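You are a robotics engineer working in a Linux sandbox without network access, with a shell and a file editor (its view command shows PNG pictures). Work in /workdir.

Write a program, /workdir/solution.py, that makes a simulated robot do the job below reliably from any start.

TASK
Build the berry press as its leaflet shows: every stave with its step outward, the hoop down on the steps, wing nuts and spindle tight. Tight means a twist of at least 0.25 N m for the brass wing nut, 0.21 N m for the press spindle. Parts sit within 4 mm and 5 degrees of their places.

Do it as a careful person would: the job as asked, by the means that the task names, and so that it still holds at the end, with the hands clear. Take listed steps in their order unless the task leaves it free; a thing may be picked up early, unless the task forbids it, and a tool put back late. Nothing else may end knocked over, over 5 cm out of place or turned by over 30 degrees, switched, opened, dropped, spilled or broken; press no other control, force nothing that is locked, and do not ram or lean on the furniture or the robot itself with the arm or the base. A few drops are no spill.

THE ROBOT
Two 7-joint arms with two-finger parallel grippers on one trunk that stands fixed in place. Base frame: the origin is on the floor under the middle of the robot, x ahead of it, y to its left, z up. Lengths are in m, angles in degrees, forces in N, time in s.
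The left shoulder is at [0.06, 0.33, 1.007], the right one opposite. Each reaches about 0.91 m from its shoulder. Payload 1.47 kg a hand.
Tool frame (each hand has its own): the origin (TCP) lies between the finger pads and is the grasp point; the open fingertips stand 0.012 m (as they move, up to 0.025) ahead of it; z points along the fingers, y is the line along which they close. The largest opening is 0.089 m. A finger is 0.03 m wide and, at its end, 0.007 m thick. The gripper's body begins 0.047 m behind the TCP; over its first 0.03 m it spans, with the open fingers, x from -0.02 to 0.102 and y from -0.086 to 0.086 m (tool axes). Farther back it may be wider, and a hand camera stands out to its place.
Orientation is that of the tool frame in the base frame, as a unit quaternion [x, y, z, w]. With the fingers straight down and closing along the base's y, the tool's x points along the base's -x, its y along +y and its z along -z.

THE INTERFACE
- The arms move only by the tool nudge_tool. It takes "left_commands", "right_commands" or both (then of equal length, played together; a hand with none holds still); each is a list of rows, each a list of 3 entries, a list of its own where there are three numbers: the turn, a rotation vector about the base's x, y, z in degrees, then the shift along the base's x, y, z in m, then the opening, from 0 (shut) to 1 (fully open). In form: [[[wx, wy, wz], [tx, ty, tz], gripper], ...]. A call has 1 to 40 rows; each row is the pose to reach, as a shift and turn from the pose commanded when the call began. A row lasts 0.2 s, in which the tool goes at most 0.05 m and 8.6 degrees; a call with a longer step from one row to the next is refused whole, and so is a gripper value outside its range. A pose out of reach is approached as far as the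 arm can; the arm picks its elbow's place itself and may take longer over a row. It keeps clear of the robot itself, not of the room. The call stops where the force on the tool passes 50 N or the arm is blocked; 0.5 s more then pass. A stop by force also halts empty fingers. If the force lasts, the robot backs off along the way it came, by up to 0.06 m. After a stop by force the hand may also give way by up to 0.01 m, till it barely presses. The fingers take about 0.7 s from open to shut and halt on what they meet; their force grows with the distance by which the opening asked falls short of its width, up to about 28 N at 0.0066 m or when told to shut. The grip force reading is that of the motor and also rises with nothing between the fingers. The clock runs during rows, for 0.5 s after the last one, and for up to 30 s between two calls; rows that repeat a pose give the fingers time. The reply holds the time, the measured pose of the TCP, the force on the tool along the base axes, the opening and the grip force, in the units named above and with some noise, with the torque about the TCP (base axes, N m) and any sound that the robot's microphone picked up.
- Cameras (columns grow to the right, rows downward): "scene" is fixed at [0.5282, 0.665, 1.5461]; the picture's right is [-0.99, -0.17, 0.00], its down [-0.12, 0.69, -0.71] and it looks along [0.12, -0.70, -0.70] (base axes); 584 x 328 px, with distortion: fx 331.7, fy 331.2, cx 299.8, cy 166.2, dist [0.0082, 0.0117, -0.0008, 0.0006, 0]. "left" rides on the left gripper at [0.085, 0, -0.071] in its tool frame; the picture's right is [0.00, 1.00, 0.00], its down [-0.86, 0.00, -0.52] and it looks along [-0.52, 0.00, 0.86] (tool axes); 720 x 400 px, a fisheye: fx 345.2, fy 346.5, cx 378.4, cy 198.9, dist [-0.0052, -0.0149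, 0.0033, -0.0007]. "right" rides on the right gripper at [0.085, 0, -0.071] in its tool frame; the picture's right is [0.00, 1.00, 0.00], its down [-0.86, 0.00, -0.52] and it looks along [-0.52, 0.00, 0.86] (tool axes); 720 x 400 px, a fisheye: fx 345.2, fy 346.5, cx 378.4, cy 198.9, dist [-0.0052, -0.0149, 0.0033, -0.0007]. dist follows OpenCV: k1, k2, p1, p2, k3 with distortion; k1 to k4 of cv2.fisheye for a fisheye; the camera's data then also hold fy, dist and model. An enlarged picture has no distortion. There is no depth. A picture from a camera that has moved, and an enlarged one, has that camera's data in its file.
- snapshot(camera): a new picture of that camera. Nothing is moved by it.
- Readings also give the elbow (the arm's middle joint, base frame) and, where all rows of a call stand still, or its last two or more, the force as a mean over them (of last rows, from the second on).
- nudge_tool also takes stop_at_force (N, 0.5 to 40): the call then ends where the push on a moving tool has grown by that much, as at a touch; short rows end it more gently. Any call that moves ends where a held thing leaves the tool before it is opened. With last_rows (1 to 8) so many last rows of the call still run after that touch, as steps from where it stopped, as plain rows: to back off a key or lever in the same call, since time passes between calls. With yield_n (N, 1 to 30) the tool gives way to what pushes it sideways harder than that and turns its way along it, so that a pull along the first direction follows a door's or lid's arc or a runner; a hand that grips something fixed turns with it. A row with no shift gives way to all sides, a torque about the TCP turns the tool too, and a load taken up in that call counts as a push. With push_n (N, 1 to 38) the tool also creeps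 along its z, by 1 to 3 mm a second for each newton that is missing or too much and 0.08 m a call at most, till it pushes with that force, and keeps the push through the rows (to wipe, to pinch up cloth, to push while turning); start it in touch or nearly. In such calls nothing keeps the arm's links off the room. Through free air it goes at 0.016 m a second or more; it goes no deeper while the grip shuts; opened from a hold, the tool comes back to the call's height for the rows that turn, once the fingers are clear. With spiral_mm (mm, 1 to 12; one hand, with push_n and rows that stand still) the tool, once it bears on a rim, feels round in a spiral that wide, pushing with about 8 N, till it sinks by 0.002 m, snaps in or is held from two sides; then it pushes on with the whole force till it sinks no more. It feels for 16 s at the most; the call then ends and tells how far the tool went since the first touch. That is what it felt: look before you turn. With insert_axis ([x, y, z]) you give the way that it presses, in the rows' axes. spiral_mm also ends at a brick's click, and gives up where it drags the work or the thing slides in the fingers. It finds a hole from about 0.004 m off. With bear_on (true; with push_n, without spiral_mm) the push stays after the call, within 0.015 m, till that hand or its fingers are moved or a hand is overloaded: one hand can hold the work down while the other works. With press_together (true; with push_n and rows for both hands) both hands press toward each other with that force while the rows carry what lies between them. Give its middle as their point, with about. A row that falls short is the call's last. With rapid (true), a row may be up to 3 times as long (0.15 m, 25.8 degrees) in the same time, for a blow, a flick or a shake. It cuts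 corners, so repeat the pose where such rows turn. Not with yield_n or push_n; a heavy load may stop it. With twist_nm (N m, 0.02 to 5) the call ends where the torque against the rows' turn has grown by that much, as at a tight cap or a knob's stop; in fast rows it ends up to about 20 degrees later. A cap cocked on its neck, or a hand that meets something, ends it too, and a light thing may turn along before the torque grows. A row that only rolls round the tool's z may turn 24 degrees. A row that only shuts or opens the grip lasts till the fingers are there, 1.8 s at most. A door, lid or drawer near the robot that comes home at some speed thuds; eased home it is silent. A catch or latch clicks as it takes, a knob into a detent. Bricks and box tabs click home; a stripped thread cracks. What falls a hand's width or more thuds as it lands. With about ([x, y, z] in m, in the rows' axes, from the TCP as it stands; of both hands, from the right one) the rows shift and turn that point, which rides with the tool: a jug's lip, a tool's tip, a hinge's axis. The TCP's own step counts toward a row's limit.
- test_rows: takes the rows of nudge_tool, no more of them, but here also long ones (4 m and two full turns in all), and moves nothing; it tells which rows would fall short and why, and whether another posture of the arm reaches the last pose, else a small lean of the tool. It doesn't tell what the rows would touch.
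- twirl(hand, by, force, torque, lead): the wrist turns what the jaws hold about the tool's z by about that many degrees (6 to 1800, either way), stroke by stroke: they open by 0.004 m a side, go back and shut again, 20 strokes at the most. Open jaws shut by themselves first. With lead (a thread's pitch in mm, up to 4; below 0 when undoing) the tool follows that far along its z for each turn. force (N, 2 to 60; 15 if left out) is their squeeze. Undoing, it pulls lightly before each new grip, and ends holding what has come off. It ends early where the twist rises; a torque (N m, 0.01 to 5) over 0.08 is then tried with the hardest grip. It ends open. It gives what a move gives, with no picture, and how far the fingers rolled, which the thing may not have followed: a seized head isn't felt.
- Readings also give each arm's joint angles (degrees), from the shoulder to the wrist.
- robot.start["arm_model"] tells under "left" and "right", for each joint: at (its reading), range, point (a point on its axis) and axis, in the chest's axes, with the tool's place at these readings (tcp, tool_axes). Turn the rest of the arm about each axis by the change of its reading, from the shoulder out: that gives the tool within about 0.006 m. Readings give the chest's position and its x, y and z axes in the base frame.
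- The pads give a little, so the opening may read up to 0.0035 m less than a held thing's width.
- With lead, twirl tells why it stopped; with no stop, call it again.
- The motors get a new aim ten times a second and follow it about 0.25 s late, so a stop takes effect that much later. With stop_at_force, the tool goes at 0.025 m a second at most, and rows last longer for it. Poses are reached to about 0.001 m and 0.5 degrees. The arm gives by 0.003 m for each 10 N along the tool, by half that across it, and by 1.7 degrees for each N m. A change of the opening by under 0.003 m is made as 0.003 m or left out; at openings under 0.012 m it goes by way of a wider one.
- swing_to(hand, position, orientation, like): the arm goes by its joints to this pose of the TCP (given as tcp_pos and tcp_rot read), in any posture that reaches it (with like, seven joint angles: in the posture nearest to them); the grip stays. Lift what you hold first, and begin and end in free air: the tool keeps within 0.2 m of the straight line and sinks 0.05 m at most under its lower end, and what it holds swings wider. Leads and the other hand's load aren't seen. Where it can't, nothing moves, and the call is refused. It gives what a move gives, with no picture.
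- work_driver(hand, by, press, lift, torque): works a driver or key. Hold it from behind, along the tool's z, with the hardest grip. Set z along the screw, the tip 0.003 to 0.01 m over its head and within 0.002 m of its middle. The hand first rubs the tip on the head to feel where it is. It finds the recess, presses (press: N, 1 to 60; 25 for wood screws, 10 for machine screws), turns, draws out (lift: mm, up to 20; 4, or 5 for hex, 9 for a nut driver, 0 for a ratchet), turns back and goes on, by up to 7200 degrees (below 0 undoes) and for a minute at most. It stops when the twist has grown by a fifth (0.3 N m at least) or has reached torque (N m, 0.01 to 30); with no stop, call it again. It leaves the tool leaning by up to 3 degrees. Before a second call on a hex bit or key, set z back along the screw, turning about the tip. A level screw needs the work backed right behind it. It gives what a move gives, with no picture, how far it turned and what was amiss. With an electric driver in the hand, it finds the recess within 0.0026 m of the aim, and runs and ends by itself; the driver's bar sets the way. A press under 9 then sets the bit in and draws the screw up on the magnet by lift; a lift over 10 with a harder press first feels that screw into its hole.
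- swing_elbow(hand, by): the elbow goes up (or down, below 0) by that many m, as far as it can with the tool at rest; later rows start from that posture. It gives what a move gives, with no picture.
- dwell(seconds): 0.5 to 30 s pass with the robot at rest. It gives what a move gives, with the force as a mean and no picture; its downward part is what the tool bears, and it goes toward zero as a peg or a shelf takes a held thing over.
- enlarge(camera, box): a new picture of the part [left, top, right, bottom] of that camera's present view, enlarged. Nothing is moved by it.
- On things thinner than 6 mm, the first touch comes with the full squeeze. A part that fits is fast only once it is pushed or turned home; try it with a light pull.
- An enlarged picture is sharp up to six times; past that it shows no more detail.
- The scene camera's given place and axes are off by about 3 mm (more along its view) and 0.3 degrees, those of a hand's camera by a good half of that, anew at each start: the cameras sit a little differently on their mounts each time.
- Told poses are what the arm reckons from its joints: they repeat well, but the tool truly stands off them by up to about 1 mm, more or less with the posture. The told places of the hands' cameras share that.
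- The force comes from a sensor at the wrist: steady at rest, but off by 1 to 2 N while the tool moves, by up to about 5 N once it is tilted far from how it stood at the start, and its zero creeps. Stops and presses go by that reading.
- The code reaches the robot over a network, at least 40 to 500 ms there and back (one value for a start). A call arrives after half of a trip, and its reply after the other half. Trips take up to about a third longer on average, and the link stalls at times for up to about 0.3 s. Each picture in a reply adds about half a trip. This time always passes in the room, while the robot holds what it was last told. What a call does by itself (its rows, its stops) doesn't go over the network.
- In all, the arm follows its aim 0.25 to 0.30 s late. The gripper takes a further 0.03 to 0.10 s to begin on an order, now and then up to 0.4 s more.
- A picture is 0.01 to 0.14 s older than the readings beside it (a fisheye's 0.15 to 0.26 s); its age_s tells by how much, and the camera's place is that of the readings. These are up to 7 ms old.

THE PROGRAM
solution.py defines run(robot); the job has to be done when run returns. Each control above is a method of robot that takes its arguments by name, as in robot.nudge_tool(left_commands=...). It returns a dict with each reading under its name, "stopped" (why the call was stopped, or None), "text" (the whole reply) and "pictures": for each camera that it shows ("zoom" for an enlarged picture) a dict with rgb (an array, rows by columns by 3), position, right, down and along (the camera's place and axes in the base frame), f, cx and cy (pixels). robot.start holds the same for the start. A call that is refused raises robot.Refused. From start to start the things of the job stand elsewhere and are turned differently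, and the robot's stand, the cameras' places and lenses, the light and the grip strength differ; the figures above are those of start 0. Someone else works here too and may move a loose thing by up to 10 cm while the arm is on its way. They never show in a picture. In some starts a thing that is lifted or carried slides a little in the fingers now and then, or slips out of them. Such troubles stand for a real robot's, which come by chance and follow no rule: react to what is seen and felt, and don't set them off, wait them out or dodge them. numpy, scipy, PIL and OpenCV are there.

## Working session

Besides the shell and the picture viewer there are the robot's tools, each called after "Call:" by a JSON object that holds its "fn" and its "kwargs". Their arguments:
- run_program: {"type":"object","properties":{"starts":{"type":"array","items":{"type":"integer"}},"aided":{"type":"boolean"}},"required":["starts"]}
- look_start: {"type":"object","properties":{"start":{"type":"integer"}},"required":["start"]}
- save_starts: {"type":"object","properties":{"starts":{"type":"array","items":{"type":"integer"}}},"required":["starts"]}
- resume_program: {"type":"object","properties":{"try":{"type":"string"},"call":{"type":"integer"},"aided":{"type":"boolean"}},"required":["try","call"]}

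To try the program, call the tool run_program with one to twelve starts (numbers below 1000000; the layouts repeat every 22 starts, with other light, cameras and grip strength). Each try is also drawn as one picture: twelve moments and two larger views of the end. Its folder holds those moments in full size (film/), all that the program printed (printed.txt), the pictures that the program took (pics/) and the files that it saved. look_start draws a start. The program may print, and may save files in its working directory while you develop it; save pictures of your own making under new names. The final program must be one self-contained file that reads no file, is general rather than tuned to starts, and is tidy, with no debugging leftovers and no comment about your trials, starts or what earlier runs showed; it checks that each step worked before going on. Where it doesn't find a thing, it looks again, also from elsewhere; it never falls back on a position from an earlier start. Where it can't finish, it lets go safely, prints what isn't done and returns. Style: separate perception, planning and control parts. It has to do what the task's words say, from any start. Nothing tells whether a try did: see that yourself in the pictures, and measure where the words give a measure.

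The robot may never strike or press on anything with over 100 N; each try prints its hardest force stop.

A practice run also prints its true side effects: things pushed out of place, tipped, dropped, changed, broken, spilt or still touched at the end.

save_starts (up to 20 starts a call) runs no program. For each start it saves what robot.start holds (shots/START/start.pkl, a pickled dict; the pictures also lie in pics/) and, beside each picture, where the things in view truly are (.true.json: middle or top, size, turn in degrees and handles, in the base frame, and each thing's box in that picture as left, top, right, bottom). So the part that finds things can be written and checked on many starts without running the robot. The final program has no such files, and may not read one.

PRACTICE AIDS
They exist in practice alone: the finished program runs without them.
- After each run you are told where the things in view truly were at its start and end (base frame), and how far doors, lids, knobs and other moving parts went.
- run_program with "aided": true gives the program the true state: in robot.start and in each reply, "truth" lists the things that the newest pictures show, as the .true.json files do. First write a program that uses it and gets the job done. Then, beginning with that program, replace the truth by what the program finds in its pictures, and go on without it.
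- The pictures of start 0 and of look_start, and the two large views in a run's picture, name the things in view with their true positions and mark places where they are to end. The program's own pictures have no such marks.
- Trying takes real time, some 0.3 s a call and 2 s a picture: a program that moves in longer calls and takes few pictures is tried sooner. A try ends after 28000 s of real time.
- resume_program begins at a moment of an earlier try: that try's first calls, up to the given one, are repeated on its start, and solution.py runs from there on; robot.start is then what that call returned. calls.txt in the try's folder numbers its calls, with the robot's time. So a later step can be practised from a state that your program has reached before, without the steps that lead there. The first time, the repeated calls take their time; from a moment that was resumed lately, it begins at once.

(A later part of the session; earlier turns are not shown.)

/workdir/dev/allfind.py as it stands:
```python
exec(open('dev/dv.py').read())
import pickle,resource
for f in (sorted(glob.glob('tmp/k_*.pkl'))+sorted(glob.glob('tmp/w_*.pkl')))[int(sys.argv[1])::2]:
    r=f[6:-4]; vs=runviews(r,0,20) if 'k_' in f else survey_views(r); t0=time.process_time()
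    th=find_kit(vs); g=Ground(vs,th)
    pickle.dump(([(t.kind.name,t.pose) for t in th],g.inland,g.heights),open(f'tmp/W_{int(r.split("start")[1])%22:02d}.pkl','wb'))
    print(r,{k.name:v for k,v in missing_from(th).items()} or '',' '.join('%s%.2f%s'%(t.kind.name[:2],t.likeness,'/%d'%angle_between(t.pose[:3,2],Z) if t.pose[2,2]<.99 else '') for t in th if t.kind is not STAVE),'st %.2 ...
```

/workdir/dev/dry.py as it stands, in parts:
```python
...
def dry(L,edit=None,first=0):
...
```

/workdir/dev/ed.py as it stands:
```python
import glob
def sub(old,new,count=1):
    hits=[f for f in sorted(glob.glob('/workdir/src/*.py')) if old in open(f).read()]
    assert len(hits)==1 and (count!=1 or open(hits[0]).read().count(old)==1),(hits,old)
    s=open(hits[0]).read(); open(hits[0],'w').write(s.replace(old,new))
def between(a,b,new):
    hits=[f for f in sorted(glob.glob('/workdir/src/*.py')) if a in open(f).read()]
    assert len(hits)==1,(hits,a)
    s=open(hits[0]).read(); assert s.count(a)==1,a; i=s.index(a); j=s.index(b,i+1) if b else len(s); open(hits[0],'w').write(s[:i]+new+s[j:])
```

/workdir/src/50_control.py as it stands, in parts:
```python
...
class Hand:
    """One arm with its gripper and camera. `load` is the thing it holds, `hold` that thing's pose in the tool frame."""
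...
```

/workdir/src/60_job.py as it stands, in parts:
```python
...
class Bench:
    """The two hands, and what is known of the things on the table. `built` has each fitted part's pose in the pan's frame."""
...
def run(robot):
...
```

Call:
{"fn": "run_program", "kwargs": {"starts": [45,49,55,56,59,60,63,64,65], "aided": true}}

```text
start 45: the program ran to its end; ended at 1264 s after 451 calls; force stops 0; side effects: none; picture: runs/021_start45/film.png
truly, at the start (base frame, m): berry press pan middle [0.768, -0.016, 0.825], turned -91.0 degrees; oak stave middle [0.575, 0.337, 0.8], turned 0.0 degrees; oak stave middle [0.575, 0.289, 0.8], turned 0.0 degrees; oak stave middle [0.575, 0.241, 0.8], turned 0.0 degrees; oak stave middle [0.631, 0.337, 0.8], turned 0.0 degrees; oak stave middle [0.631, 0.289, 0.8], turned 0.0 degrees; oak stave middle [0.631, 0.241, 0.8], turned 0.0 degrees; oak stave middle [0.543, -0.179, 0.8], turned -179.0 degrees; oak stave middle [0.544, -0.227, 0.8], turned -179.0 degrees; oak stave middle [0.544, -0.275, 0.8], turned -179.0 degrees; oak stave middle [0.599, -0.178, 0.8], turned -179.0 degrees; oak stave middle [0.6, -0.226, 0.8], turned -179.0 degrees; oak stave middle [0.6, -0.274, 0.8], turned -179.0 degrees; steel hoop middle [0.777, 0.239, 0.748], turned -109.0 degrees; round pressing plate middle [0.725, -0.229, 0.766], turned 177.0 degrees; oak cross beam middle [0.591, 0.036, 0.754], turned -81.0 degrees
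truly, at the end (base frame, m): berry press pan middle [0.597, -0.048, 0.825], turned -59.0 degrees; oak stave middle [0.538, -0.027, 0.808], turned 76.0 degrees; oak stave middle [0.586, 0.023, 0.808], turned 16.0 degrees; oak stave middle [0.654, 0.007, 0.808], turned -44.0 degrees; oak stave middle [0.555, 0.005, 0.808], turned 46.0 degrees; oak stave middle [0.622, 0.024, 0.808], turned -14.0 degrees; oak stave middle [0.672, -0.024, 0.808], turned -74.0 degrees; oak stave middle [0.589, -0.11, 0.808], turned 166.0 degrees; oak stave middle [0.655, -0.091, 0.808], turned -134.0 degrees; oak stave middle [0.539, -0.062, 0.808], turned 106.0 degrees; oak stave middle [0.557, -0.093, 0.808], turned 136.0 degrees; oak stave middle [0.624, -0.11, 0.808], turned -164.0 degrees; oak stave middle [0.673, -0.06, 0.808], turned -104.0 degrees; steel hoop middle [0.605, -0.044, 0.847], turned -138.0 degrees; round pressing plate middle [0.606, -0.042, 0.782], turned 169.0 degrees; oak cross beam middle [0.606, -0.044, 0.884], turned -59.0 degrees

start 49: the program ran to its end; ended at 1132 s after 467 calls; force stops 0; side effects: none; picture: runs/021_start49/film.png
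truly, at the start (base frame, m): berry press pan middle [0.709, 0.095, 0.825], turned -94.0 degrees; oak stave middle [0.54, 0.413, 0.8], turned 9.0 degrees; oak stave middle [0.547, 0.366, 0.8], turned 9.0 degrees; oak stave middle [0.555, 0.318, 0.8], turned 9.0 degrees; oak stave middle [0.595, 0.422, 0.8], turned 9.0 degrees; oak stave middle [0.603, 0.375, 0.8], turned 9.0 degrees; oak stave middle [0.61, 0.327, 0.8], turned 9.0 degrees; oak stave middle [0.56, -0.081, 0.8], turned -180.0 degrees; oak stave middle [0.56, -0.129, 0.8], turned -180.0 degrees; oak stave middle [0.56, -0.177, 0.8], turned -180.0 degrees; oak stave middle [0.616, -0.081, 0.8], turned -180.0 degrees; oak stave middle [0.616, -0.129, 0.8], turned -180.0 degrees; oak stave middle [0.616, -0.177, 0.8], turned -180.0 degrees; steel hoop middle [0.808, 0.369, 0.748], turned 34.0 degrees; round pressing plate middle [0.775, -0.135, 0.766], turned -123.0 degrees; oak cross beam middle [0.529, 0.115, 0.754], turned -89.0 degrees
truly, at the end (base frame, m): berry press pan middle [0.618, 0.046, 0.825], turned -57.0 degrees; oak stave middle [0.692, 0.072, 0.808], turned -72.0 degrees; oak stave middle [0.575, 0.097, 0.808], turned 48.0 degrees; oak stave middle [0.64, 0.119, 0.808], turned -12.0 degrees; oak stave middle [0.558, 0.065, 0.808], turned 78.0 degrees; oak stave middle [0.604, 0.117, 0.808], turned 18.0 degrees; oak stave middle [0.672, 0.102, 0.808], turned -42.0 degrees; oak stave middle [0.58, -0.001, 0.808], turned 138.0 degrees; oak stave middle [0.648, -0.015, 0.808], turned -162.0 degrees; oak stave middle [0.694, 0.037, 0.808], turned -102.0 degrees; oak stave middle [0.56, 0.029, 0.808], turned 108.0 degrees; oak stave middle [0.612, -0.017, 0.808], turned 168.0 degrees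; oak stave middle [0.678, 0.004, 0.808], turned -132.0 degrees; steel hoop middle [0.625, 0.051, 0.847], turned 41.0 degrees; round pressing plate middle [0.626, 0.052, 0.782], turned -9.0 degrees; oak cross beam middle [0.626, 0.051, 0.884], turned -57.0 degrees

start 55: the program ran to its end; ended at 1295 s after 535 calls; force stops 0; side effects: none; picture: runs/021_start55/film.png
truly, at the start (base frame, m): berry press pan middle [0.751, 0.102, 0.825], turned -91.0 degrees; oak stave middle [0.561, 0.401, 0.8], turned -12.0 degrees; oak stave middle [0.551, 0.354, 0.8], turned -12.0 degrees; oak stave middle [0.541, 0.307, 0.8], turned -12.0 degrees; oak stave middle [0.616, 0.39, 0.8], turned -12.0 degrees; oak stave middle [0.606, 0.343, 0.8], turned -12.0 degrees; oak stave middle [0.596, 0.296, 0.8], turned -12.0 degrees; oak stave middle [0.549, -0.088, 0.8], turned 173.0 degrees; oak stave middle [0.543, -0.136, 0.8], turned 173.0 degrees; oak stave middle [0.537, -0.183, 0.8], turned 173.0 degrees; oak stave middle [0.604, -0.095, 0.8], turned 173.0 degrees; oak stave middle [0.598, -0.143, 0.8], turned 173.0 degrees; oak stave middle [0.592, -0.19, 0.8], turned 173.0 degrees; steel hoop middle [0.783, 0.356, 0.748], turned 61.0 degrees; round pressing plate middle [0.729, -0.157, 0.766], turned -7.0 degrees; oak cross beam middle [0.568, 0.085, 0.754], turned -85.0 degrees
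truly, at the end (base frame, m): berry press pan middle [0.592, 0.053, 0.825], turned -56.0 degrees; oak stave middle [0.666, 0.082, 0.808], turned -71.0 degrees; oak stave middle [0.548, 0.104, 0.808], turned 49.0 degrees; oak stave middle [0.614, 0.127, 0.808], turned -11.0 degrees; oak stave middle [0.532, 0.072, 0.808], turned 79.0 degrees; oak stave middle [0.577, 0.124, 0.808], turned 19.0 degrees; oak stave middle [0.646, 0.111, 0.808], turned -41.0 degrees; oak stave middle [0.555, 0.006, 0.808], turned 139.0 degrees; oak stave middle [0.623, -0.007, 0.808], turned -161.0 degrees; oak stave middle [0.668, 0.045, 0.808], turned -101.0 degrees; oak stave middle [0.534, 0.036, 0.808], turned 109.0 degrees; oak stave middle [0.587, -0.01, 0.808], turned 169.0 degrees; oak stave middle [0.653, 0.013, 0.808], turned -131.0 degrees; steel hoop middle [0.6, 0.058, 0.847], turned 2.0 degrees; round pressing plate middle [0.6, 0.059, 0.782], turned -11.0 degrees; oak cross beam middle [0.601, 0.059, 0.884], turned -56.0 degrees

start 56: the program ran to its end; ended at 1150 s after 528 calls; force stops 0; side effects: none; picture: runs/021_start56/film.png
truly, at the start (base frame, m): berry press pan middle [0.754, 0.064, 0.825], turned -91.0 degrees; oak stave middle [0.556, 0.331, 0.8], turned 0.0 degrees; oak stave middle [0.556, 0.283, 0.8], turned 0.0 degrees; oak stave middle [0.557, 0.235, 0.8], turned 0.0 degrees; oak stave middle [0.612, 0.331, 0.8], turned 0.0 degrees; oak stave middle [0.612, 0.283, 0.8], turned 0.0 degrees; oak stave middle [0.613, 0.235, 0.8], turned 0.0 degrees; oak stave middle [0.548, -0.124, 0.8], turned -174.0 degrees; oak stave middle [0.553, -0.172, 0.8], turned -174.0 degrees; oak stave middle [0.558, -0.219, 0.8],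 turned -174.0 degrees; oak stave middle [0.604, -0.118, 0.8], turned -174.0 degrees; oak stave middle [0.609, -0.166, 0.8], turned -174.0 degrees; oak stave middle [0.614, -0.214, 0.8], turned -174.0 degrees; steel hoop middle [0.782, 0.32, 0.748], turned -97.0 degrees; round pressing plate middle [0.787, -0.192, 0.766], turned -39.0 degrees; oak cross beam middle [0.566, 0.067, 0.754], turned -96.0 degrees
truly, at the end (base frame, m): berry press pan middle [0.597, 0.038, 0.825], turned -60.0 degrees; oak stave middle [0.673, 0.061, 0.808], turned -75.0 degrees; oak stave middle [0.556, 0.092, 0.808], turned 45.0 degrees; oak stave middle [0.623, 0.11, 0.808], turned -15.0 degrees; oak stave middle [0.539, 0.061, 0.808], turned 75.0 degrees; oak stave middle [0.588, 0.11, 0.808], turned 15.0 degrees; oak stave middle [0.655, 0.092, 0.808], turned -45.0 degrees; oak stave middle [0.556, -0.006, 0.808], turned 135.0 degrees; oak stave middle [0.624, -0.024, 0.808], turned -165.0 degrees; oak stave middle [0.673, 0.025, 0.808], turned -105.0 degrees; oak stave middle [0.539, 0.025, 0.808], turned 105.0 degrees; oak stave middle [0.588, -0.024, 0.808], turned 164.0 degrees; oak stave middle [0.655, -0.006, 0.808], turned -135.0 degrees; steel hoop middle [0.606, 0.042, 0.847], turned -157.0 degrees; round pressing plate middle [0.605, 0.044, 0.782], turned 45.0 degrees; oak cross beam middle [0.605, 0.043, 0.884], turned -60.0 degrees

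start 59: the program ran to its end; ended at 1055 s after 437 calls; force stops 0; side effects: none; picture: runs/021_start59/film.png
truly, at the start (base frame, m): berry press pan middle [0.73, 0.0, 0.825], turned -90.0 degrees; oak stave middle [0.562, 0.283, 0.8], turned 0.0 degrees; oak stave middle [0.562, 0.235, 0.8], turned 0.0 degrees; oak stave middle [0.562, 0.187, 0.8], turned 0.0 degrees; oak stave middle [0.618, 0.283, 0.8], turned 0.0 degrees; oak stave middle [0.618, 0.235, 0.8], turned 0.0 degrees; oak stave middle [0.618, 0.187, 0.8], turned 0.0 degrees; oak stave middle [0.562, -0.187, 0.8], turned -180.0 degrees; oak stave middle [0.562, -0.235, 0.8], turned -180.0 degrees; oak stave middle [0.562, -0.283, 0.8], turned -180.0 degrees; oak stave middle [0.618, -0.187, 0.8], turned -180.0 degrees; oak stave middle [0.618, -0.235, 0.8], turned -180.0 degrees; oak stave middle [0.618, -0.283, 0.8], turned -180.0 degrees; steel hoop middle [0.765, 0.245, 0.748], turned -90.0 degrees; round pressing plate middle [0.795, -0.225, 0.766], turned 137.0 degrees; oak cross beam middle [0.56, 0.0, 0.754], turned -90.0 degrees
truly, at the end (base frame, m): berry press pan middle [0.597, -0.064, 0.825], turned -50.0 degrees; oak stave middle [0.667, -0.029, 0.808], turned -65.0 degrees; oak stave middle [0.547, -0.018, 0.808], turned 55.0 degrees; oak stave middle [0.61, 0.011, 0.808], turned -5.0 degrees; oak stave middle [0.535, -0.052, 0.808], turned 85.0 degrees; oak stave middle [0.575, 0.005, 0.808], turned 25.0 degrees; oak stave middle [0.644, -0.001, 0.808], turned -35.0 degrees; oak stave middle [0.564, -0.114, 0.808], turned 145.0 degrees; oak stave middle [0.633, -0.121, 0.808], turned -155.0 degrees; oak stave middle [0.673, -0.064, 0.808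], turned -95.0 degrees; oak stave middle [0.541, -0.087, 0.808], turned 115.0 degrees; oak stave middle [0.598, -0.127, 0.808], turned 175.0 degrees; oak stave middle [0.661, -0.098, 0.808], turned -125.0 degrees; steel hoop middle [0.603, -0.058, 0.847], turned -118.0 degrees; round pressing plate middle [0.604, -0.058, 0.782], turned 176.0 degrees; oak cross beam middle [0.605, -0.058, 0.884], turned -50.0 degrees

start 60: the program ran to its end; ended at 996 s after 354 calls; force stops 0; side effects: none; picture: runs/021_start60/film.png
truly, at the start (base frame, m): berry press pan middle [0.752, -0.051, 0.825], turned 8.0 degrees; oak stave middle [0.562, 0.239, 0.8], turned -5.0 degrees; oak stave middle [0.558, 0.192, 0.8], turned -5.0 degrees; oak stave middle [0.553, 0.144, 0.8], turned -5.0 degrees; oak stave middle [0.618, 0.234, 0.8], turned -5.0 degrees; oak stave middle [0.614, 0.186, 0.8], turned -5.0 degrees; oak stave middle [0.609, 0.139, 0.8], turned -5.0 degrees; oak stave middle [0.558, -0.226, 0.8], turned -174.0 degrees; oak stave middle [0.563, -0.274, 0.8], turned -174.0 degrees; oak stave middle [0.569, -0.321, 0.8], turned -174.0 degrees; oak stave middle [0.613, -0.22, 0.8], turned -174.0 degrees; oak stave middle [0.619, -0.268, 0.8], turned -174.0 degrees; oak stave middle [0.624, -0.315, 0.8], turned -174.0 degrees; steel hoop middle [0.838, 0.233, 0.748], turned 173.0 degrees; round pressing plate middle [0.751, -0.266, 0.766], turned -84.0 degrees; oak cross beam middle [0.544, -0.047, 0.754], turned -91.0 degrees
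truly, at the end (base frame, m): berry press pan middle [0.599, -0.096, 0.825], turned -44.0 degrees; oak stave middle [0.675, -0.087, 0.809], turned -89.0 degrees; oak stave middle [0.545, -0.056, 0.809], turned 61.0 degrees; oak stave middle [0.604, -0.02, 0.809], turned 1.0 degrees; oak stave middle [0.54, 0.291, 0.793], turned 0.0 degrees; oak stave middle [0.57, -0.03, 0.809], turned 31.0 degrees; oak stave middle [0.639, -0.028, 0.809], turned -29.0 degrees; oak stave middle [0.547, -0.125, 0.809], turned 121.0 degrees; oak stave middle [0.608, -0.158, 0.809], turned -179.0 degrees; oak stave middle [0.667, -0.122, 0.809], turned -119.0 degrees; oak stave middle [0.537, -0.091, 0.809], turned 91.0 degrees; oak stave middle [0.573, -0.15, 0.809], turned 151.0 degrees; oak stave middle [0.642, -0.148, 0.809], turned -149.0 degrees; steel hoop middle [0.838, 0.233, 0.748], turned 173.0 degrees; round pressing plate middle [0.751, -0.266, 0.766], turned -84.0 degrees; oak cross beam middle [0.681, 0.07, 0.754], turned 0.0 degrees

start 63: the program ran to its end; ended at 1134 s after 498 calls; force stops 0; side effects: press screw is still touched; picture: runs/021_start63/film.png
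truly, at the start (base frame, m): berry press pan middle [0.756, -0.013, 0.825], turned -89.0 degrees; oak stave middle [0.568, 0.296, 0.8], turned 1.0 degrees; oak stave middle [0.569, 0.248, 0.8], turned 1.0 degrees; oak stave middle [0.57, 0.2, 0.8], turned 1.0 degrees; oak stave middle [0.624, 0.297, 0.8], turned 1.0 degrees; oak stave middle [0.625, 0.249, 0.8], turned 1.0 degrees; oak stave middle [0.626, 0.201, 0.8], turned 1.0 degrees; oak stave middle [0.558, -0.188, 0.8], turned -178.0 degrees; oak stave middle [0.56, -0.236, 0.8], turned -178.0 degrees; oak stave middle [0.562, -0.284, 0.8], turned -178.0 degrees; oak stave middle [0.614, -0.186, 0.8], turned -178.0 degrees; oak stave middle [0.616, -0.234, 0.8], turned -178.0 degrees; oak stave middle [0.618, -0.282, 0.8], turned -178.0 degrees; steel hoop middle [0.752, 0.245, 0.748], turned -93.0 degrees; round pressing plate middle [0.848, -0.227, 0.766], turned -6.0 degrees; oak cross beam middle [0.553, 0.007, 0.754], turned -83.0 degrees
truly, at the end (base frame, m): berry press pan middle [0.597, -0.055, 0.825], turned -55.0 degrees; oak stave middle [0.537, -0.037, 0.808], turned 79.0 degrees; oak stave middle [0.582, 0.016, 0.808], turned 20.0 degrees; oak stave middle [0.65, 0.003, 0.808], turned -40.0 degrees; oak stave middle [0.552, -0.004, 0.808], turned 50.0 degrees; oak stave middle [0.618, 0.019, 0.808], turned -10.0 degrees; oak stave middle [0.671, -0.026, 0.808], turned -71.0 degrees; oak stave middle [0.593, -0.117, 0.808], turned 170.0 degrees; oak stave middle [0.658, -0.094, 0.808], turned -130.0 degrees; oak stave middle [0.54, -0.073, 0.808], turned 110.0 degrees; oak stave middle [0.561, -0.102, 0.808], turned 140.0 degrees; oak stave middle [0.629, -0.114, 0.808], turned -160.0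 degrees; oak stave middle [0.673, -0.061, 0.808], turned -100.0 degrees; steel hoop middle [0.606, -0.05, 0.847], turned -128.0 degrees; round pressing plate middle [0.606, -0.049, 0.782], turned 97.0 degrees; oak cross beam middle [0.605, -0.049, 0.884], turned -55.0 degrees

start 64: the program ran to its end; ended at 509 s after 144 calls; force stops 0; side effects: none; picture: runs/021_start64/film.png
truly, at the start (base frame, m): berry press pan middle [0.775, 0.095, 0.825], turned -87.0 degrees; oak stave middle [0.567, 0.382, 0.8], turned -7.0 degrees; oak stave middle [0.561, 0.335, 0.8], turned -7.0 degrees; oak stave middle [0.555, 0.287, 0.8], turned -7.0 degrees; oak stave middle [0.623, 0.375, 0.8], turned -7.0 degrees; oak stave middle [0.616, 0.327, 0.8], turned -7.0 degrees; oak stave middle [0.61, 0.28, 0.8], turned -7.0 degrees; oak stave middle [0.551, -0.098, 0.8], turned -179.0 degrees; oak stave middle [0.551, -0.146, 0.8], turned -179.0 degrees; oak stave middle [0.552, -0.194, 0.8], turned -179.0 degrees; oak stave middle [0.607, -0.098, 0.8], turned -179.0 degrees; oak stave middle [0.607, -0.146, 0.8], turned -179.0 degrees; oak stave middle [0.608, -0.194, 0.8], turned -179.0 degrees; steel hoop middle [0.769, 0.372, 0.748], turned -169.0 degrees; round pressing plate middle [0.815, -0.151, 0.766], turned 38.0 degrees; oak cross beam middle [0.594, 0.073, 0.754], turned -79.0 degrees
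truly, at the end (base frame, m): berry press pan middle [0.602, 0.074, 0.825], turned -56.0 degrees; oak stave middle [0.567, 0.382, 0.8], turned -7.0 degrees; oak stave middle [0.561, 0.335, 0.8], turned -7.0 degrees; oak stave middle [0.555, 0.287, 0.8], turned -7.0 degrees; oak stave middle [0.623, 0.375, 0.8], turned -7.0 degrees; oak stave middle [0.616, 0.327, 0.8], turned -7.0 degrees; oak stave middle [0.61, 0.28, 0.8], turned -7.0 degrees; oak stave middle [0.597, 0.011, 0.809], turned 170.0 degrees; oak stave middle [0.663, 0.03, 0.785], turned -135.0 degrees; oak stave middle [0.552, -0.194, 0.8], turned -179.0 degrees; oak stave middle [0.565, 0.027, 0.809], turned 139.0 degrees; oak stave middle [0.633, 0.014, 0.809], turned -161.0 degrees; oak stave middle [0.608, -0.194, 0.8], turned -179.0 degrees; steel hoop middle [0.769, 0.372, 0.748], turned -169.0 degrees; round pressing plate middle [0.815, -0.151, 0.766], turned 38.0 degrees; oak cross beam middle [0.701, 0.21, 0.754], turned 0.0 degrees

start 65: the program ran to its end; ended at 1448 s after 542 calls; force stops 0; side effects: none; picture: runs/021_start65/film.png
truly, at the start (base frame, m): berry press pan middle [0.78, 0.0, 0.825], turned -91.0 degrees; oak stave middle [0.547, 0.271, 0.8], turned 2.0 degrees; oak stave middle [0.548, 0.223, 0.8], turned 2.0 degrees; oak stave middle [0.549, 0.175, 0.8], turned 2.0 degrees; oak stave middle [0.603, 0.272, 0.8], turned 2.0 degrees; oak stave middle [0.604, 0.224, 0.8], turned 2.0 degrees; oak stave middle [0.605, 0.176, 0.8], turned 2.0 degrees; oak stave middle [0.539, -0.193, 0.8], turned -176.0 degrees; oak stave middle [0.543, -0.241, 0.8], turned -176.0 degrees; oak stave middle [0.546, -0.289, 0.8], turned -176.0 degrees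; oak stave middle [0.595, -0.189, 0.8], turned -176.0 degrees; oak stave middle [0.599, -0.237, 0.8], turned -176.0 degrees; oak stave middle [0.602, -0.285, 0.8], turned -176.0 degrees; steel hoop middle [0.742, 0.267, 0.748], turned 106.0 degrees; round pressing plate middle [0.798, -0.227, 0.766], turned 148.0 degrees; oak cross beam middle [0.562, -0.018, 0.754], turned -107.0 degrees
truly, at the end (base frame, m): berry press pan middle [0.598, -0.058, 0.825], turned -52.0 degrees; oak stave middle [0.537, -0.044, 0.808], turned 83.0 degrees; oak stave middle [0.579, 0.012, 0.808], turned 23.0 degrees; oak stave middle [0.648, 0.003, 0.808], turned -37.0 degrees; oak stave middle [0.551, -0.01, 0.808], turned 53.0 degrees; oak stave middle [0.615, 0.017, 0.808], turned -7.0 degrees; oak stave middle [0.67, -0.025, 0.808], turned -67.0 degrees; oak stave middle [0.597, -0.121, 0.809], turned 173.0 degrees; oak stave middle [0.661, -0.094, 0.808], turned -127.0 degrees; oak stave middle [0.542, -0.079, 0.808], turned 113.0 degrees; oak stave middle [0.564, -0.107, 0.808], turned 143.0 degrees; oak stave middle [0.633, -0.116, 0.808], turned -157.0 degrees; oak stave middle [0.674, -0.06, 0.808], turned -97.0 degrees; steel hoop middle [0.606, -0.053, 0.847], turned 70.0 degrees; round pressing plate middle [0.606, -0.053, 0.782], turned -142.0 degrees; oak cross beam middle [0.606, -0.052, 0.884], turned 128.0 degrees
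```

```bash
cd /workdir; grep -A3 "^L[3-7] " /tmp/bash_jobs.1000/69fd2a908ecd/stdout | sed 's/bea:L[^ ]* //g; s/tub:[^ ]* //g'; python dev/sum.py 021 | cut -c1-260 | awk '!s[$0]++' | head -150
```

```text
L3 54s pan:R7.0/30>30/r20,20 sta:R4.5/0>0/r20,2 sta:R4.4/15>15/r20,3 hoo:L2.4/0>0/r20,5 pla:R5.3/23>23/r20,3 win:R2.4/8>8/r20,5 win:R4.6/7>8/r5,5 
  !!Setback: the arm does not reach that far. 
  !!FAILED the arm does not reach that far wing nut 2
L4 239s pan:R5.3/30>30/r20,20 sta:R4.5/15>15/r20,3 
  !!FAILED a step did not come off stave 12
L5 71s pan:R5.5/30>30/r12,20 sta:R4.3/8>8/r3,8 sta:R4.7/8>7/r3,5 sta:R4.4/15>15/r20,3 sta:L7.6/7>8/r20,1 hoo:L2.4/0>0/r20,5 pla:R3.7/8>7/r20,5 win:R3.4/8>7/r20,5 win:R4.8/8>7/r3,5 
  !!Setback: the arm does not reach that far. 
  !!FAILED the arm does not reach that far wing nut 2
L6 73s pan:R7.1/30>30/r20,20 hoo:L2.4/0>0/r20,5 pla:R3.2/7>8/r20,5 win:R2.5/7>8/r20,5 win:R2.6/8>8/r12,5 spi:R6.0/29>68/r12,8/w13
L7 75s pan:R7.0/30>30/r20,20 sta:R4.8/15>15/r12,3 sta:L6.8/7>7/r20,1 hoo:L2.3/0>0/r20,5 pla:R5.3/22>22/r20,3 win:R2.9/7>8/r8,12/w45 win:R2.7/8>8/r12,12/w45 
  !!Setback: the arm does not reach that far. 
  !!FAILED the arm does not reach that far wing nut 2
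===== 021_start45 
33 lift_beam | ref0.26 
   22 the beam is not where it was. 
    TRACK beam * (541.3 76.4 739.4 y99.1 t0.0) moved -50.1 41.0 1.2 like 0.93 TRUTH d 0.3 0.4 -0.6 dyaw 0.1 tilt 0 ref0.94 
60 draw_pan_near | ref0.81 #50TANGLED #52TANGLED 
    TRACK pan * (605.6 -44.2 739.4 y121.1 t0.0) moved 17.4 10.5 -6.1 like 0.87 TRUTH d 16.8 8.7 -0.1 dyaw -179.9 tilt 0 
191 stave 7 | ref0.91 
   171 the stave slipped out of the fingers. 
    TRACK stave * (575.2 240.8 747.6 y-0.0 t0.2) moved -0.7 0.6 0.5 like 0.84 TRUTH d 1.1 0.7 0.1 dyaw -0.0 tilt 0 ref0.94 hel0.89 sea0.90 
322 tube 1 | ref0.96 hel0.89(21mm) hel0.86 sea0.91(20mm) {7 turns .26 .39 .46} 
   418 there is no way to take the wing nut. 
    TRACK wing nut * (607.3 -405.8 737.9 y160.0 t0.0) moved -0.1 0.0 -0.5 like 0.79 
   422 there is no way to take the wing nut. 
    TRACK wing nut * (607.1 -405.6 737.7 y160.3 t0.0) moved -0.2 0.1 -0.2 like 0.81 
   426 there is no way to take the wing nut. 
    TRACK wing nut * (607.3 -405.9 737.7 y160.7 t0.0) moved 0.3 -0.3 -0.0 like 0.80 
   430 there is no way to take the wing nut. 
    TRACK wing nut * (607.1 -405.6 737.5 y160.3 t0.0) moved -0.3 0.3 -0.2 like 0.78 
   434 there is no way to take the wing nut. 
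    TRACK wing nut * (607.3 -405.8 737.4 y160.4 t0.0) moved 0.2 -0.2 -0.1 like 0.80 
   438 there is no way to take the wing nut. 
    TRACK wing nut * (607.3 -405.8 737.2 y160.5 t0.0) moved 0.0 0.0 -0.2 like 0.79 
   442 there is no way to take the wing nut. 
    TRACK wing nut * (607.3 -405.6 737.0 y160.3 t0.0) moved -0.0 0.1 -0.2 like 0.78 
   446 there is no way to take the wing nut. 
    TRACK wing nut * (607.6 -405.9 737.2 y160.6 t0.0) moved 0.4 -0.2 0.2 like 0.80 
   450 there is no way to take the wing nut. 
   450 Stopped, because there is no way to take the wing nut. Not done: wing nut 2, spindle. real 1622 cpu 187
===== 021_start49 {7 turns .31 .33 .40} sea0.80 
   410 the arm does not reach that far. sea0.79 
   417 the arm does not reach that far. sea0.79 
   424 the arm does not reach that far. sea0.79 
   431 the arm does not reach that far. sea0.80 
   438 the arm does not reach that far. sea0.80 
   445 the arm does not reach that far. sea0.79 
   452 the arm does not reach that far. sea0.79 
   459 the arm does not reach that far. sea0.79 
   466 the arm does not reach that far. 
   466 Stopped, because the arm does not reach that far. Not done: wing nut 2, spindle. real 1550 cpu 180
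===== 021_start55 
129 stave 3 | ref0.88 hel0.89(3mm) sea0.81 
233 stave 9 | ref0.94 hel0.87(7mm) hel0.85 sea0.88 
283 stave 12 | ref0.87 hel0.88 #279SPIRAL- sea0.86 {7 turns .28 .36 .46} 
453 wing nut 2 | ref0.97 #434[heard: thud] 
   434 the wing nut slipped out of the fingers. 
    TRACK wing nut * (687.9 -352.2 740.4 y88.2 t0.0) moved 0.1 1.8 1.0 like 0.79 ref0.96 hel0.80 sea0.82 {7 turns .27 .29 .44} 
   502 there is no way to take the spindle. 
    TRACK spindle * (872.8 -315.1 751.1 y153.6 t87.3) moved 0.6 -0.4 -1.8 like 0.48 
   506 there is no way to take the spindle. 
    TRACK spindle * (872.9 -314.7 751.7 y154.0 t86.1) moved 0.1 0.4 -0.0 like 0.50 
   510 there is no way to take the spindle. 
    TRACK spindle * (873.0 -314.8 751.0 y153.7 t86.6) moved 0.0 -0.0 -0.5 like 0.49 
   514 there is no way to take the spindle. 
    TRACK spindle * (872.9 -314.6 751.8 y154.3 t85.6) moved 0.1 0.2 0.4 like 0.50 
   518 there is no way to take the spindle. 
    TRACK spindle * (872.9 -314.4 752.5 y154.7 t84.7) moved 0.1 0.2 0.2 like 0.49 
   522 there is no way to take the spindle. 
    TRACK spindle * (873.0 -314.8 751.4 y153.9 t86.4) moved -0.1 -0.4 -0.2 like 0.47 
   526 there is no way to take the spindle. 
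    TRACK spindle * (873.2 -314.3 752.5 y154.7 t84.6) moved 0.3 0.5 0.2 like 0.50 
   530 there is no way to take the spindle. 
    TRACK spindle * (872.9 -314.7 751.3 y153.9 t86.3) moved -0.5 -0.4 -0.4 like 0.49 
   534 there is no way to take the spindle. 
   534 Stopped, because there is no way to take the spindle. Not done: spindle. real 1920 cpu 237
===== 021_start56 
182 stave 8 | ref0.83 hel0.90(4mm) sea0.88 
198 stave 9 | ref0.91 hel0.83(4mm) sea0.84(3mm) 
390 tighten wing nut 1 | sea0.80 z926.6 #350[left hand out of reach, row 11 (row 11: joint 7 at its end (1 is at th] z926.2 #355[left hand out of reach, row 16 (row 16: joint 7 at its end (1 is at th] z923.8 #360[left hand out of reach, row 16 (row 16: joint 7
472 spindle | ref0.90 hel0.88(5mm) hel0.87 sea0.88(37mm) {7 turns .31 .32 .34} 
   527 The berry press is built. real 1942 cpu 199
===== 021_start59 
135 stave 5 | ref0.87 hel0.84 #131SPIRAL+ sea0.81 
291 plate | ref0.92 
   272 the fingers did not get round the plate. 
    TRACK plate * (825.6 -140.2 740.3 y-1.9 t0.0) moved 29.9 85.3 1.2 like 0.76 TRUTH d -0.4 0.8 0.2 dyaw -0.0 tilt 0 ref0.97 hel0.75 sea0.92(14mm) {7 turns .39 .39 .50} 
   403 there is no way to take the wing nut. 
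    TRACK wing nut * (815.0 -393.8 755.3 y52.2 t63.2) moved -2.3 1.4 0.0 like 0.48 
   408 there is no way to take the wing nut. 
    TRACK wing nut * (817.2 -392.4 755.9 y47.4 t60.7) moved 1.7 1.3 0.2 like 0.52 
   412 there is no way to take the wing nut. 
    TRACK wing nut * (818.0 -392.2 757.1 y46.6 t58.5) moved 0.3 0.1 0.8 like 0.56 
   416 there is no way to take the wing nut. 
    TRACK wing nut * (817.4 -392.0 757.7 y48.9 t57.6) moved -0.6 0.3 0.4 like 0.55 
   420 there is no way to take the wing nut. 
    TRACK wing nut * (819.0 -391.6 756.6 y44.7 t56.8) moved 1.2 0.2 -1.2 like 0.54 
   424 there is no way to take the wing nut. 
    TRACK wing nut * (818.8 -391.6 756.4 y45.8 t56.2) moved -0.6 -0.2 -0.3 like 0.54 
   428 there is no way to take the wing nut. 
    TRACK wing nut * (819.0 -392.1 757.1 y52.2 t53.9) moved -1.3 -1.0 0.3 like 0.60 
   432 there is no way to take the wing nut. 
    TRACK wing nut * (819.8 -391.9 757.4 y51.7 t52.6) moved 0.3 0.1 0.1 like 0.60 
   436 there is no way to take the wing nut. 
   436 Stopped, because there is no way to take the wing nut. Not done: wing nut 2, spindle. real 1584 cpu 192
===== 021_start60 
69 stave 1 | ref0.91 hel0.85(3mm) sea0.87 
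199 stave 9 | ref0.91 hel0.88 #195SPIRAL- sea0.93 
253 stave 11 | ref0.90 hel0.85 
   225 the arm does not reach that far. hel0.92 
    TRACK stave * (700.4 289.5 741.3 y0.1 t0.2) moved -0.5 -0.2 -0.1 like 0.67 TRUTH d -0.6 -0.4 0.8 dyaw 0.1 tilt 0 ref0.91 hel0.79 sea0.93 ref0.90 hel0.85 ref0.93 hel0.92 ref0.89 hel0.89 ref0.93 hel0.90 ref0.91 hel0.89 ref0.92 hel0.86 ref0.88 hel0.84 ref0.92
   353 Stopped, because a step did not come off. Not done: stave 12, hoop, plate, tube 1, tube 2, beam, wing nut 1, wing nut 2, spindl real 967 cpu 115
===== 021_start63 
54 draw_pan_near | ref0.77 #44TANGLED #46TANGLED 
    TRACK pan * (605.6 -48.9 740.3 y123.7 t0.5) moved 1.4 1.5 -3.1 like 0.82 TRUTH d 16.1 11.7 0.7 dyaw 179.7 tilt 0 
239 stave 11 | ref0.95 hel0.88 #235SPIRAL- sea0.85 
275 hoop | ref0.96 hel0.76(6mm) hel0.77 sea0.77(22mm) {7 turns .33 .39 .47} 
424 wing nut 2 | ref0.98 hel0.95 #420SPIRAL+ sea0.92 {7 turns .28 .29 .43} ref0.62 reg0.65(5mm) ali0.45(4mm) hel0.83 reg0.63(14mm) ali0.54(4mm) hel0.57 #486SPIRAL- reg0.68(11mm) ali0.37 hel0.75 reg0.53(4mm) ali0.24(4mm) hel0.72 #496SPIRAL- 
   497 spindle did not go in. 
   497 Stopped, because there is no room to put the spindle down. Not done: spindle. real 1756 cpu 172
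===== 021_start64 ref0.94 
   111 the stave slipped out of the fingers. 
    TRACK stave * (700.5 -8.6 786.1 y44.3 t89.8) moved 112.1 175.9 -14.5 like 0.82 TRUTH d 0.8 -1.1 0.9 dyaw 179.3 tilt 90 
   115 there is no way to take the stave. 
    TRACK stave * (700.2 -9.4 787.6 y44.3 t89.9) moved -0.2 -0.7 1.8 like 0.82 TRUTH d 0.6 -1.8 2.7 dyaw 179.3 tilt 90 
   119 there is no way to take the stave. 
    TRACK stave * (700.1 -9.1 787.9 y44.3 t89.8) moved -0.1 0.2 0.4 like 0.80 TRUTH d 0.4 -1.6 3.1 dyaw 179.3 tilt 90 
   123 there is no way to take the stave. 
    TRACK stave * (700.2 -9.1 788.0 y44.3 t89.8) moved 0.1 0.0 0.0 like 0.82 TRUTH d 0.6 -1.5 3.2 dyaw 179.3 tilt 90 
   127 there is no way to take the stave. 
    TRACK stave * (700.1 -9.1 788.0 y44.3 t89.8) moved -0.1 -0.0 0.1 like 0.80 TRUTH d 0.5 -1.5 3.2 dyaw 179.3 tilt 90 
   131 there is no way to take the stave. 
    TRACK stave * (700.4 -9.1 788.3 y44.3 t89.8) moved 0.3 -0.0 0.2 like 0.81 TRUTH d 0.7 -1.6 3.4 dyaw 179.3 tilt 90 
   135 there is no way to take the stave. 
    TRACK stave * (699.7 -8.9 787.9 y44.3 t89.8) moved -0.7 0.2 -0.3 like 0.77 TRUTH d -0.0 -1.3 3.1 dyaw 179.3 tilt 90 
   139 there is no way to take the stave. 
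    TRACK stave * (700.3 -9.4 788.1 y44.4 t89.7) moved 0.6 -0.5 0.3 like 0.82 TRUTH d 0.6 -1.9 3.4 dyaw 179.4 tilt 90 
   143 there is no way to take the stave. 
   143 Stopped, because there is no way to take the stave. Not done: stave 4, stave 5, stave 6, stave 7, stave 8, stave 9, stave 10, s real 564 cpu 80
===== 021_start65 
54 draw_pan_near | ref0.80 #44TANGLED #46TANGLED 
    TRACK pan * (603.7 -52.3 739.8 y127.6 t0.7) moved -1.0 -0.6 -3.8 like 0.85 TRUTH d 14.0 12.2 0.2 dyaw 179.6 tilt 0 
278 hoop | ref0.69 hel0.73(5mm) hel0.80(4mm) hel0.84 sea0.58(24mm) 
350 beam | ref0.97 
   331 the fingers did not get round the beam. 
    TRACK beam * (621.7 99.3 739.5 y-0.2 t0.0) moved -59.0 -10.8 -1.0 like 0.84 TRUTH d -0.3 1.3 -0.5 dyaw -0.2 tilt 0 ref0.97 hel0.71 sea0.85 {7 turns .31 .39 .45} {7 turns .31 .32 .43} ref0.68 
   483 the fingers did not get round the spindle. 
    TRACK spindle * (661.6 -238.2 750.8 y-136.0 t89.3) moved -1.4 -1.1 0.4 like 0.55 ref0.73 reg0.99(6mm) hel0.78(4mm) hel0.79 reg0.86(6mm) ali0.37(3mm) sea0.45(43mm) 
   505 spindle is not seen in its place. 
    TRACK spindle * (493.7 -155.9 833.1 y56.8 t0.0) moved -105.1 -109.0 -66.2 like 0.43 ref0.57 
   517 the fingers did not get round the spindle. 
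    TRACK spindle * (637.6 -131.7 832.3 y158.6 t0.0) moved 143.9 24.2 -0.9 like 0.45 
   521 there is no way to take the spindle. 
    TRACK spindle * (637.0 -130.4 832.2 y162.1 t0.0) moved -0.6 1.3 -0.0 like 0.42 
   525 there is no way to take the spindle. 
    TRACK spindle * (636.2 -128.8 832.3 y168.8 t0.0) moved -0.8 1.6 0.1 like 0.44 
   529 there is no way to take the spindle. 
    TRACK spindle * (636.2 -129.0 832.3 y164.4 t0.0) moved -0.0 -0.2 0.0 like 0.42 
   533 there is no way to take the spindle. 
    TRACK spindle * (636.5 -129.1 832.4 y164.0 t0.0) moved 0.3 -0.1 0.1 like 0.44 
   537 there is no way to take the spindle. 
    TRACK spindle * (636.4 -128.9 832.4 y164.3 t0.1) moved -0.1 0.2 0.1 like 0.45 
```

```bash
cd /workdir && ls && wc -l src/* dev/*
```

```text
build.sh
dev
mont.py
pics
runs
shots
solution.py
src
start0
tmp
   243 src/10_geometry.py
   172 src/20_kit.py
   253 src/30_perception.py
   258 src/32_search.py
   111 src/40_arm.py
   315 src/42_planner.py
   188 src/50_control.py
   430 src/60_job.py
     7 dev/allfind.py
    35 dev/base0.py
    14 dev/det.py
    46 dev/dry.py
   106 dev/dv.py
     9 dev/ed.py
    96 dev/kit_parametric.py
     4 dev/lg.sh
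    61 dev/meas.py
    33 dev/plan.py
     3 dev/state.py
    25 dev/sum.py
    10 dev/t1.py
    12 dev/t2.py
    39 dev/t3.py
    36 dev/t4.py
    43 dev/t_survey.py
    82 dev/trace.py
  2631 total
```

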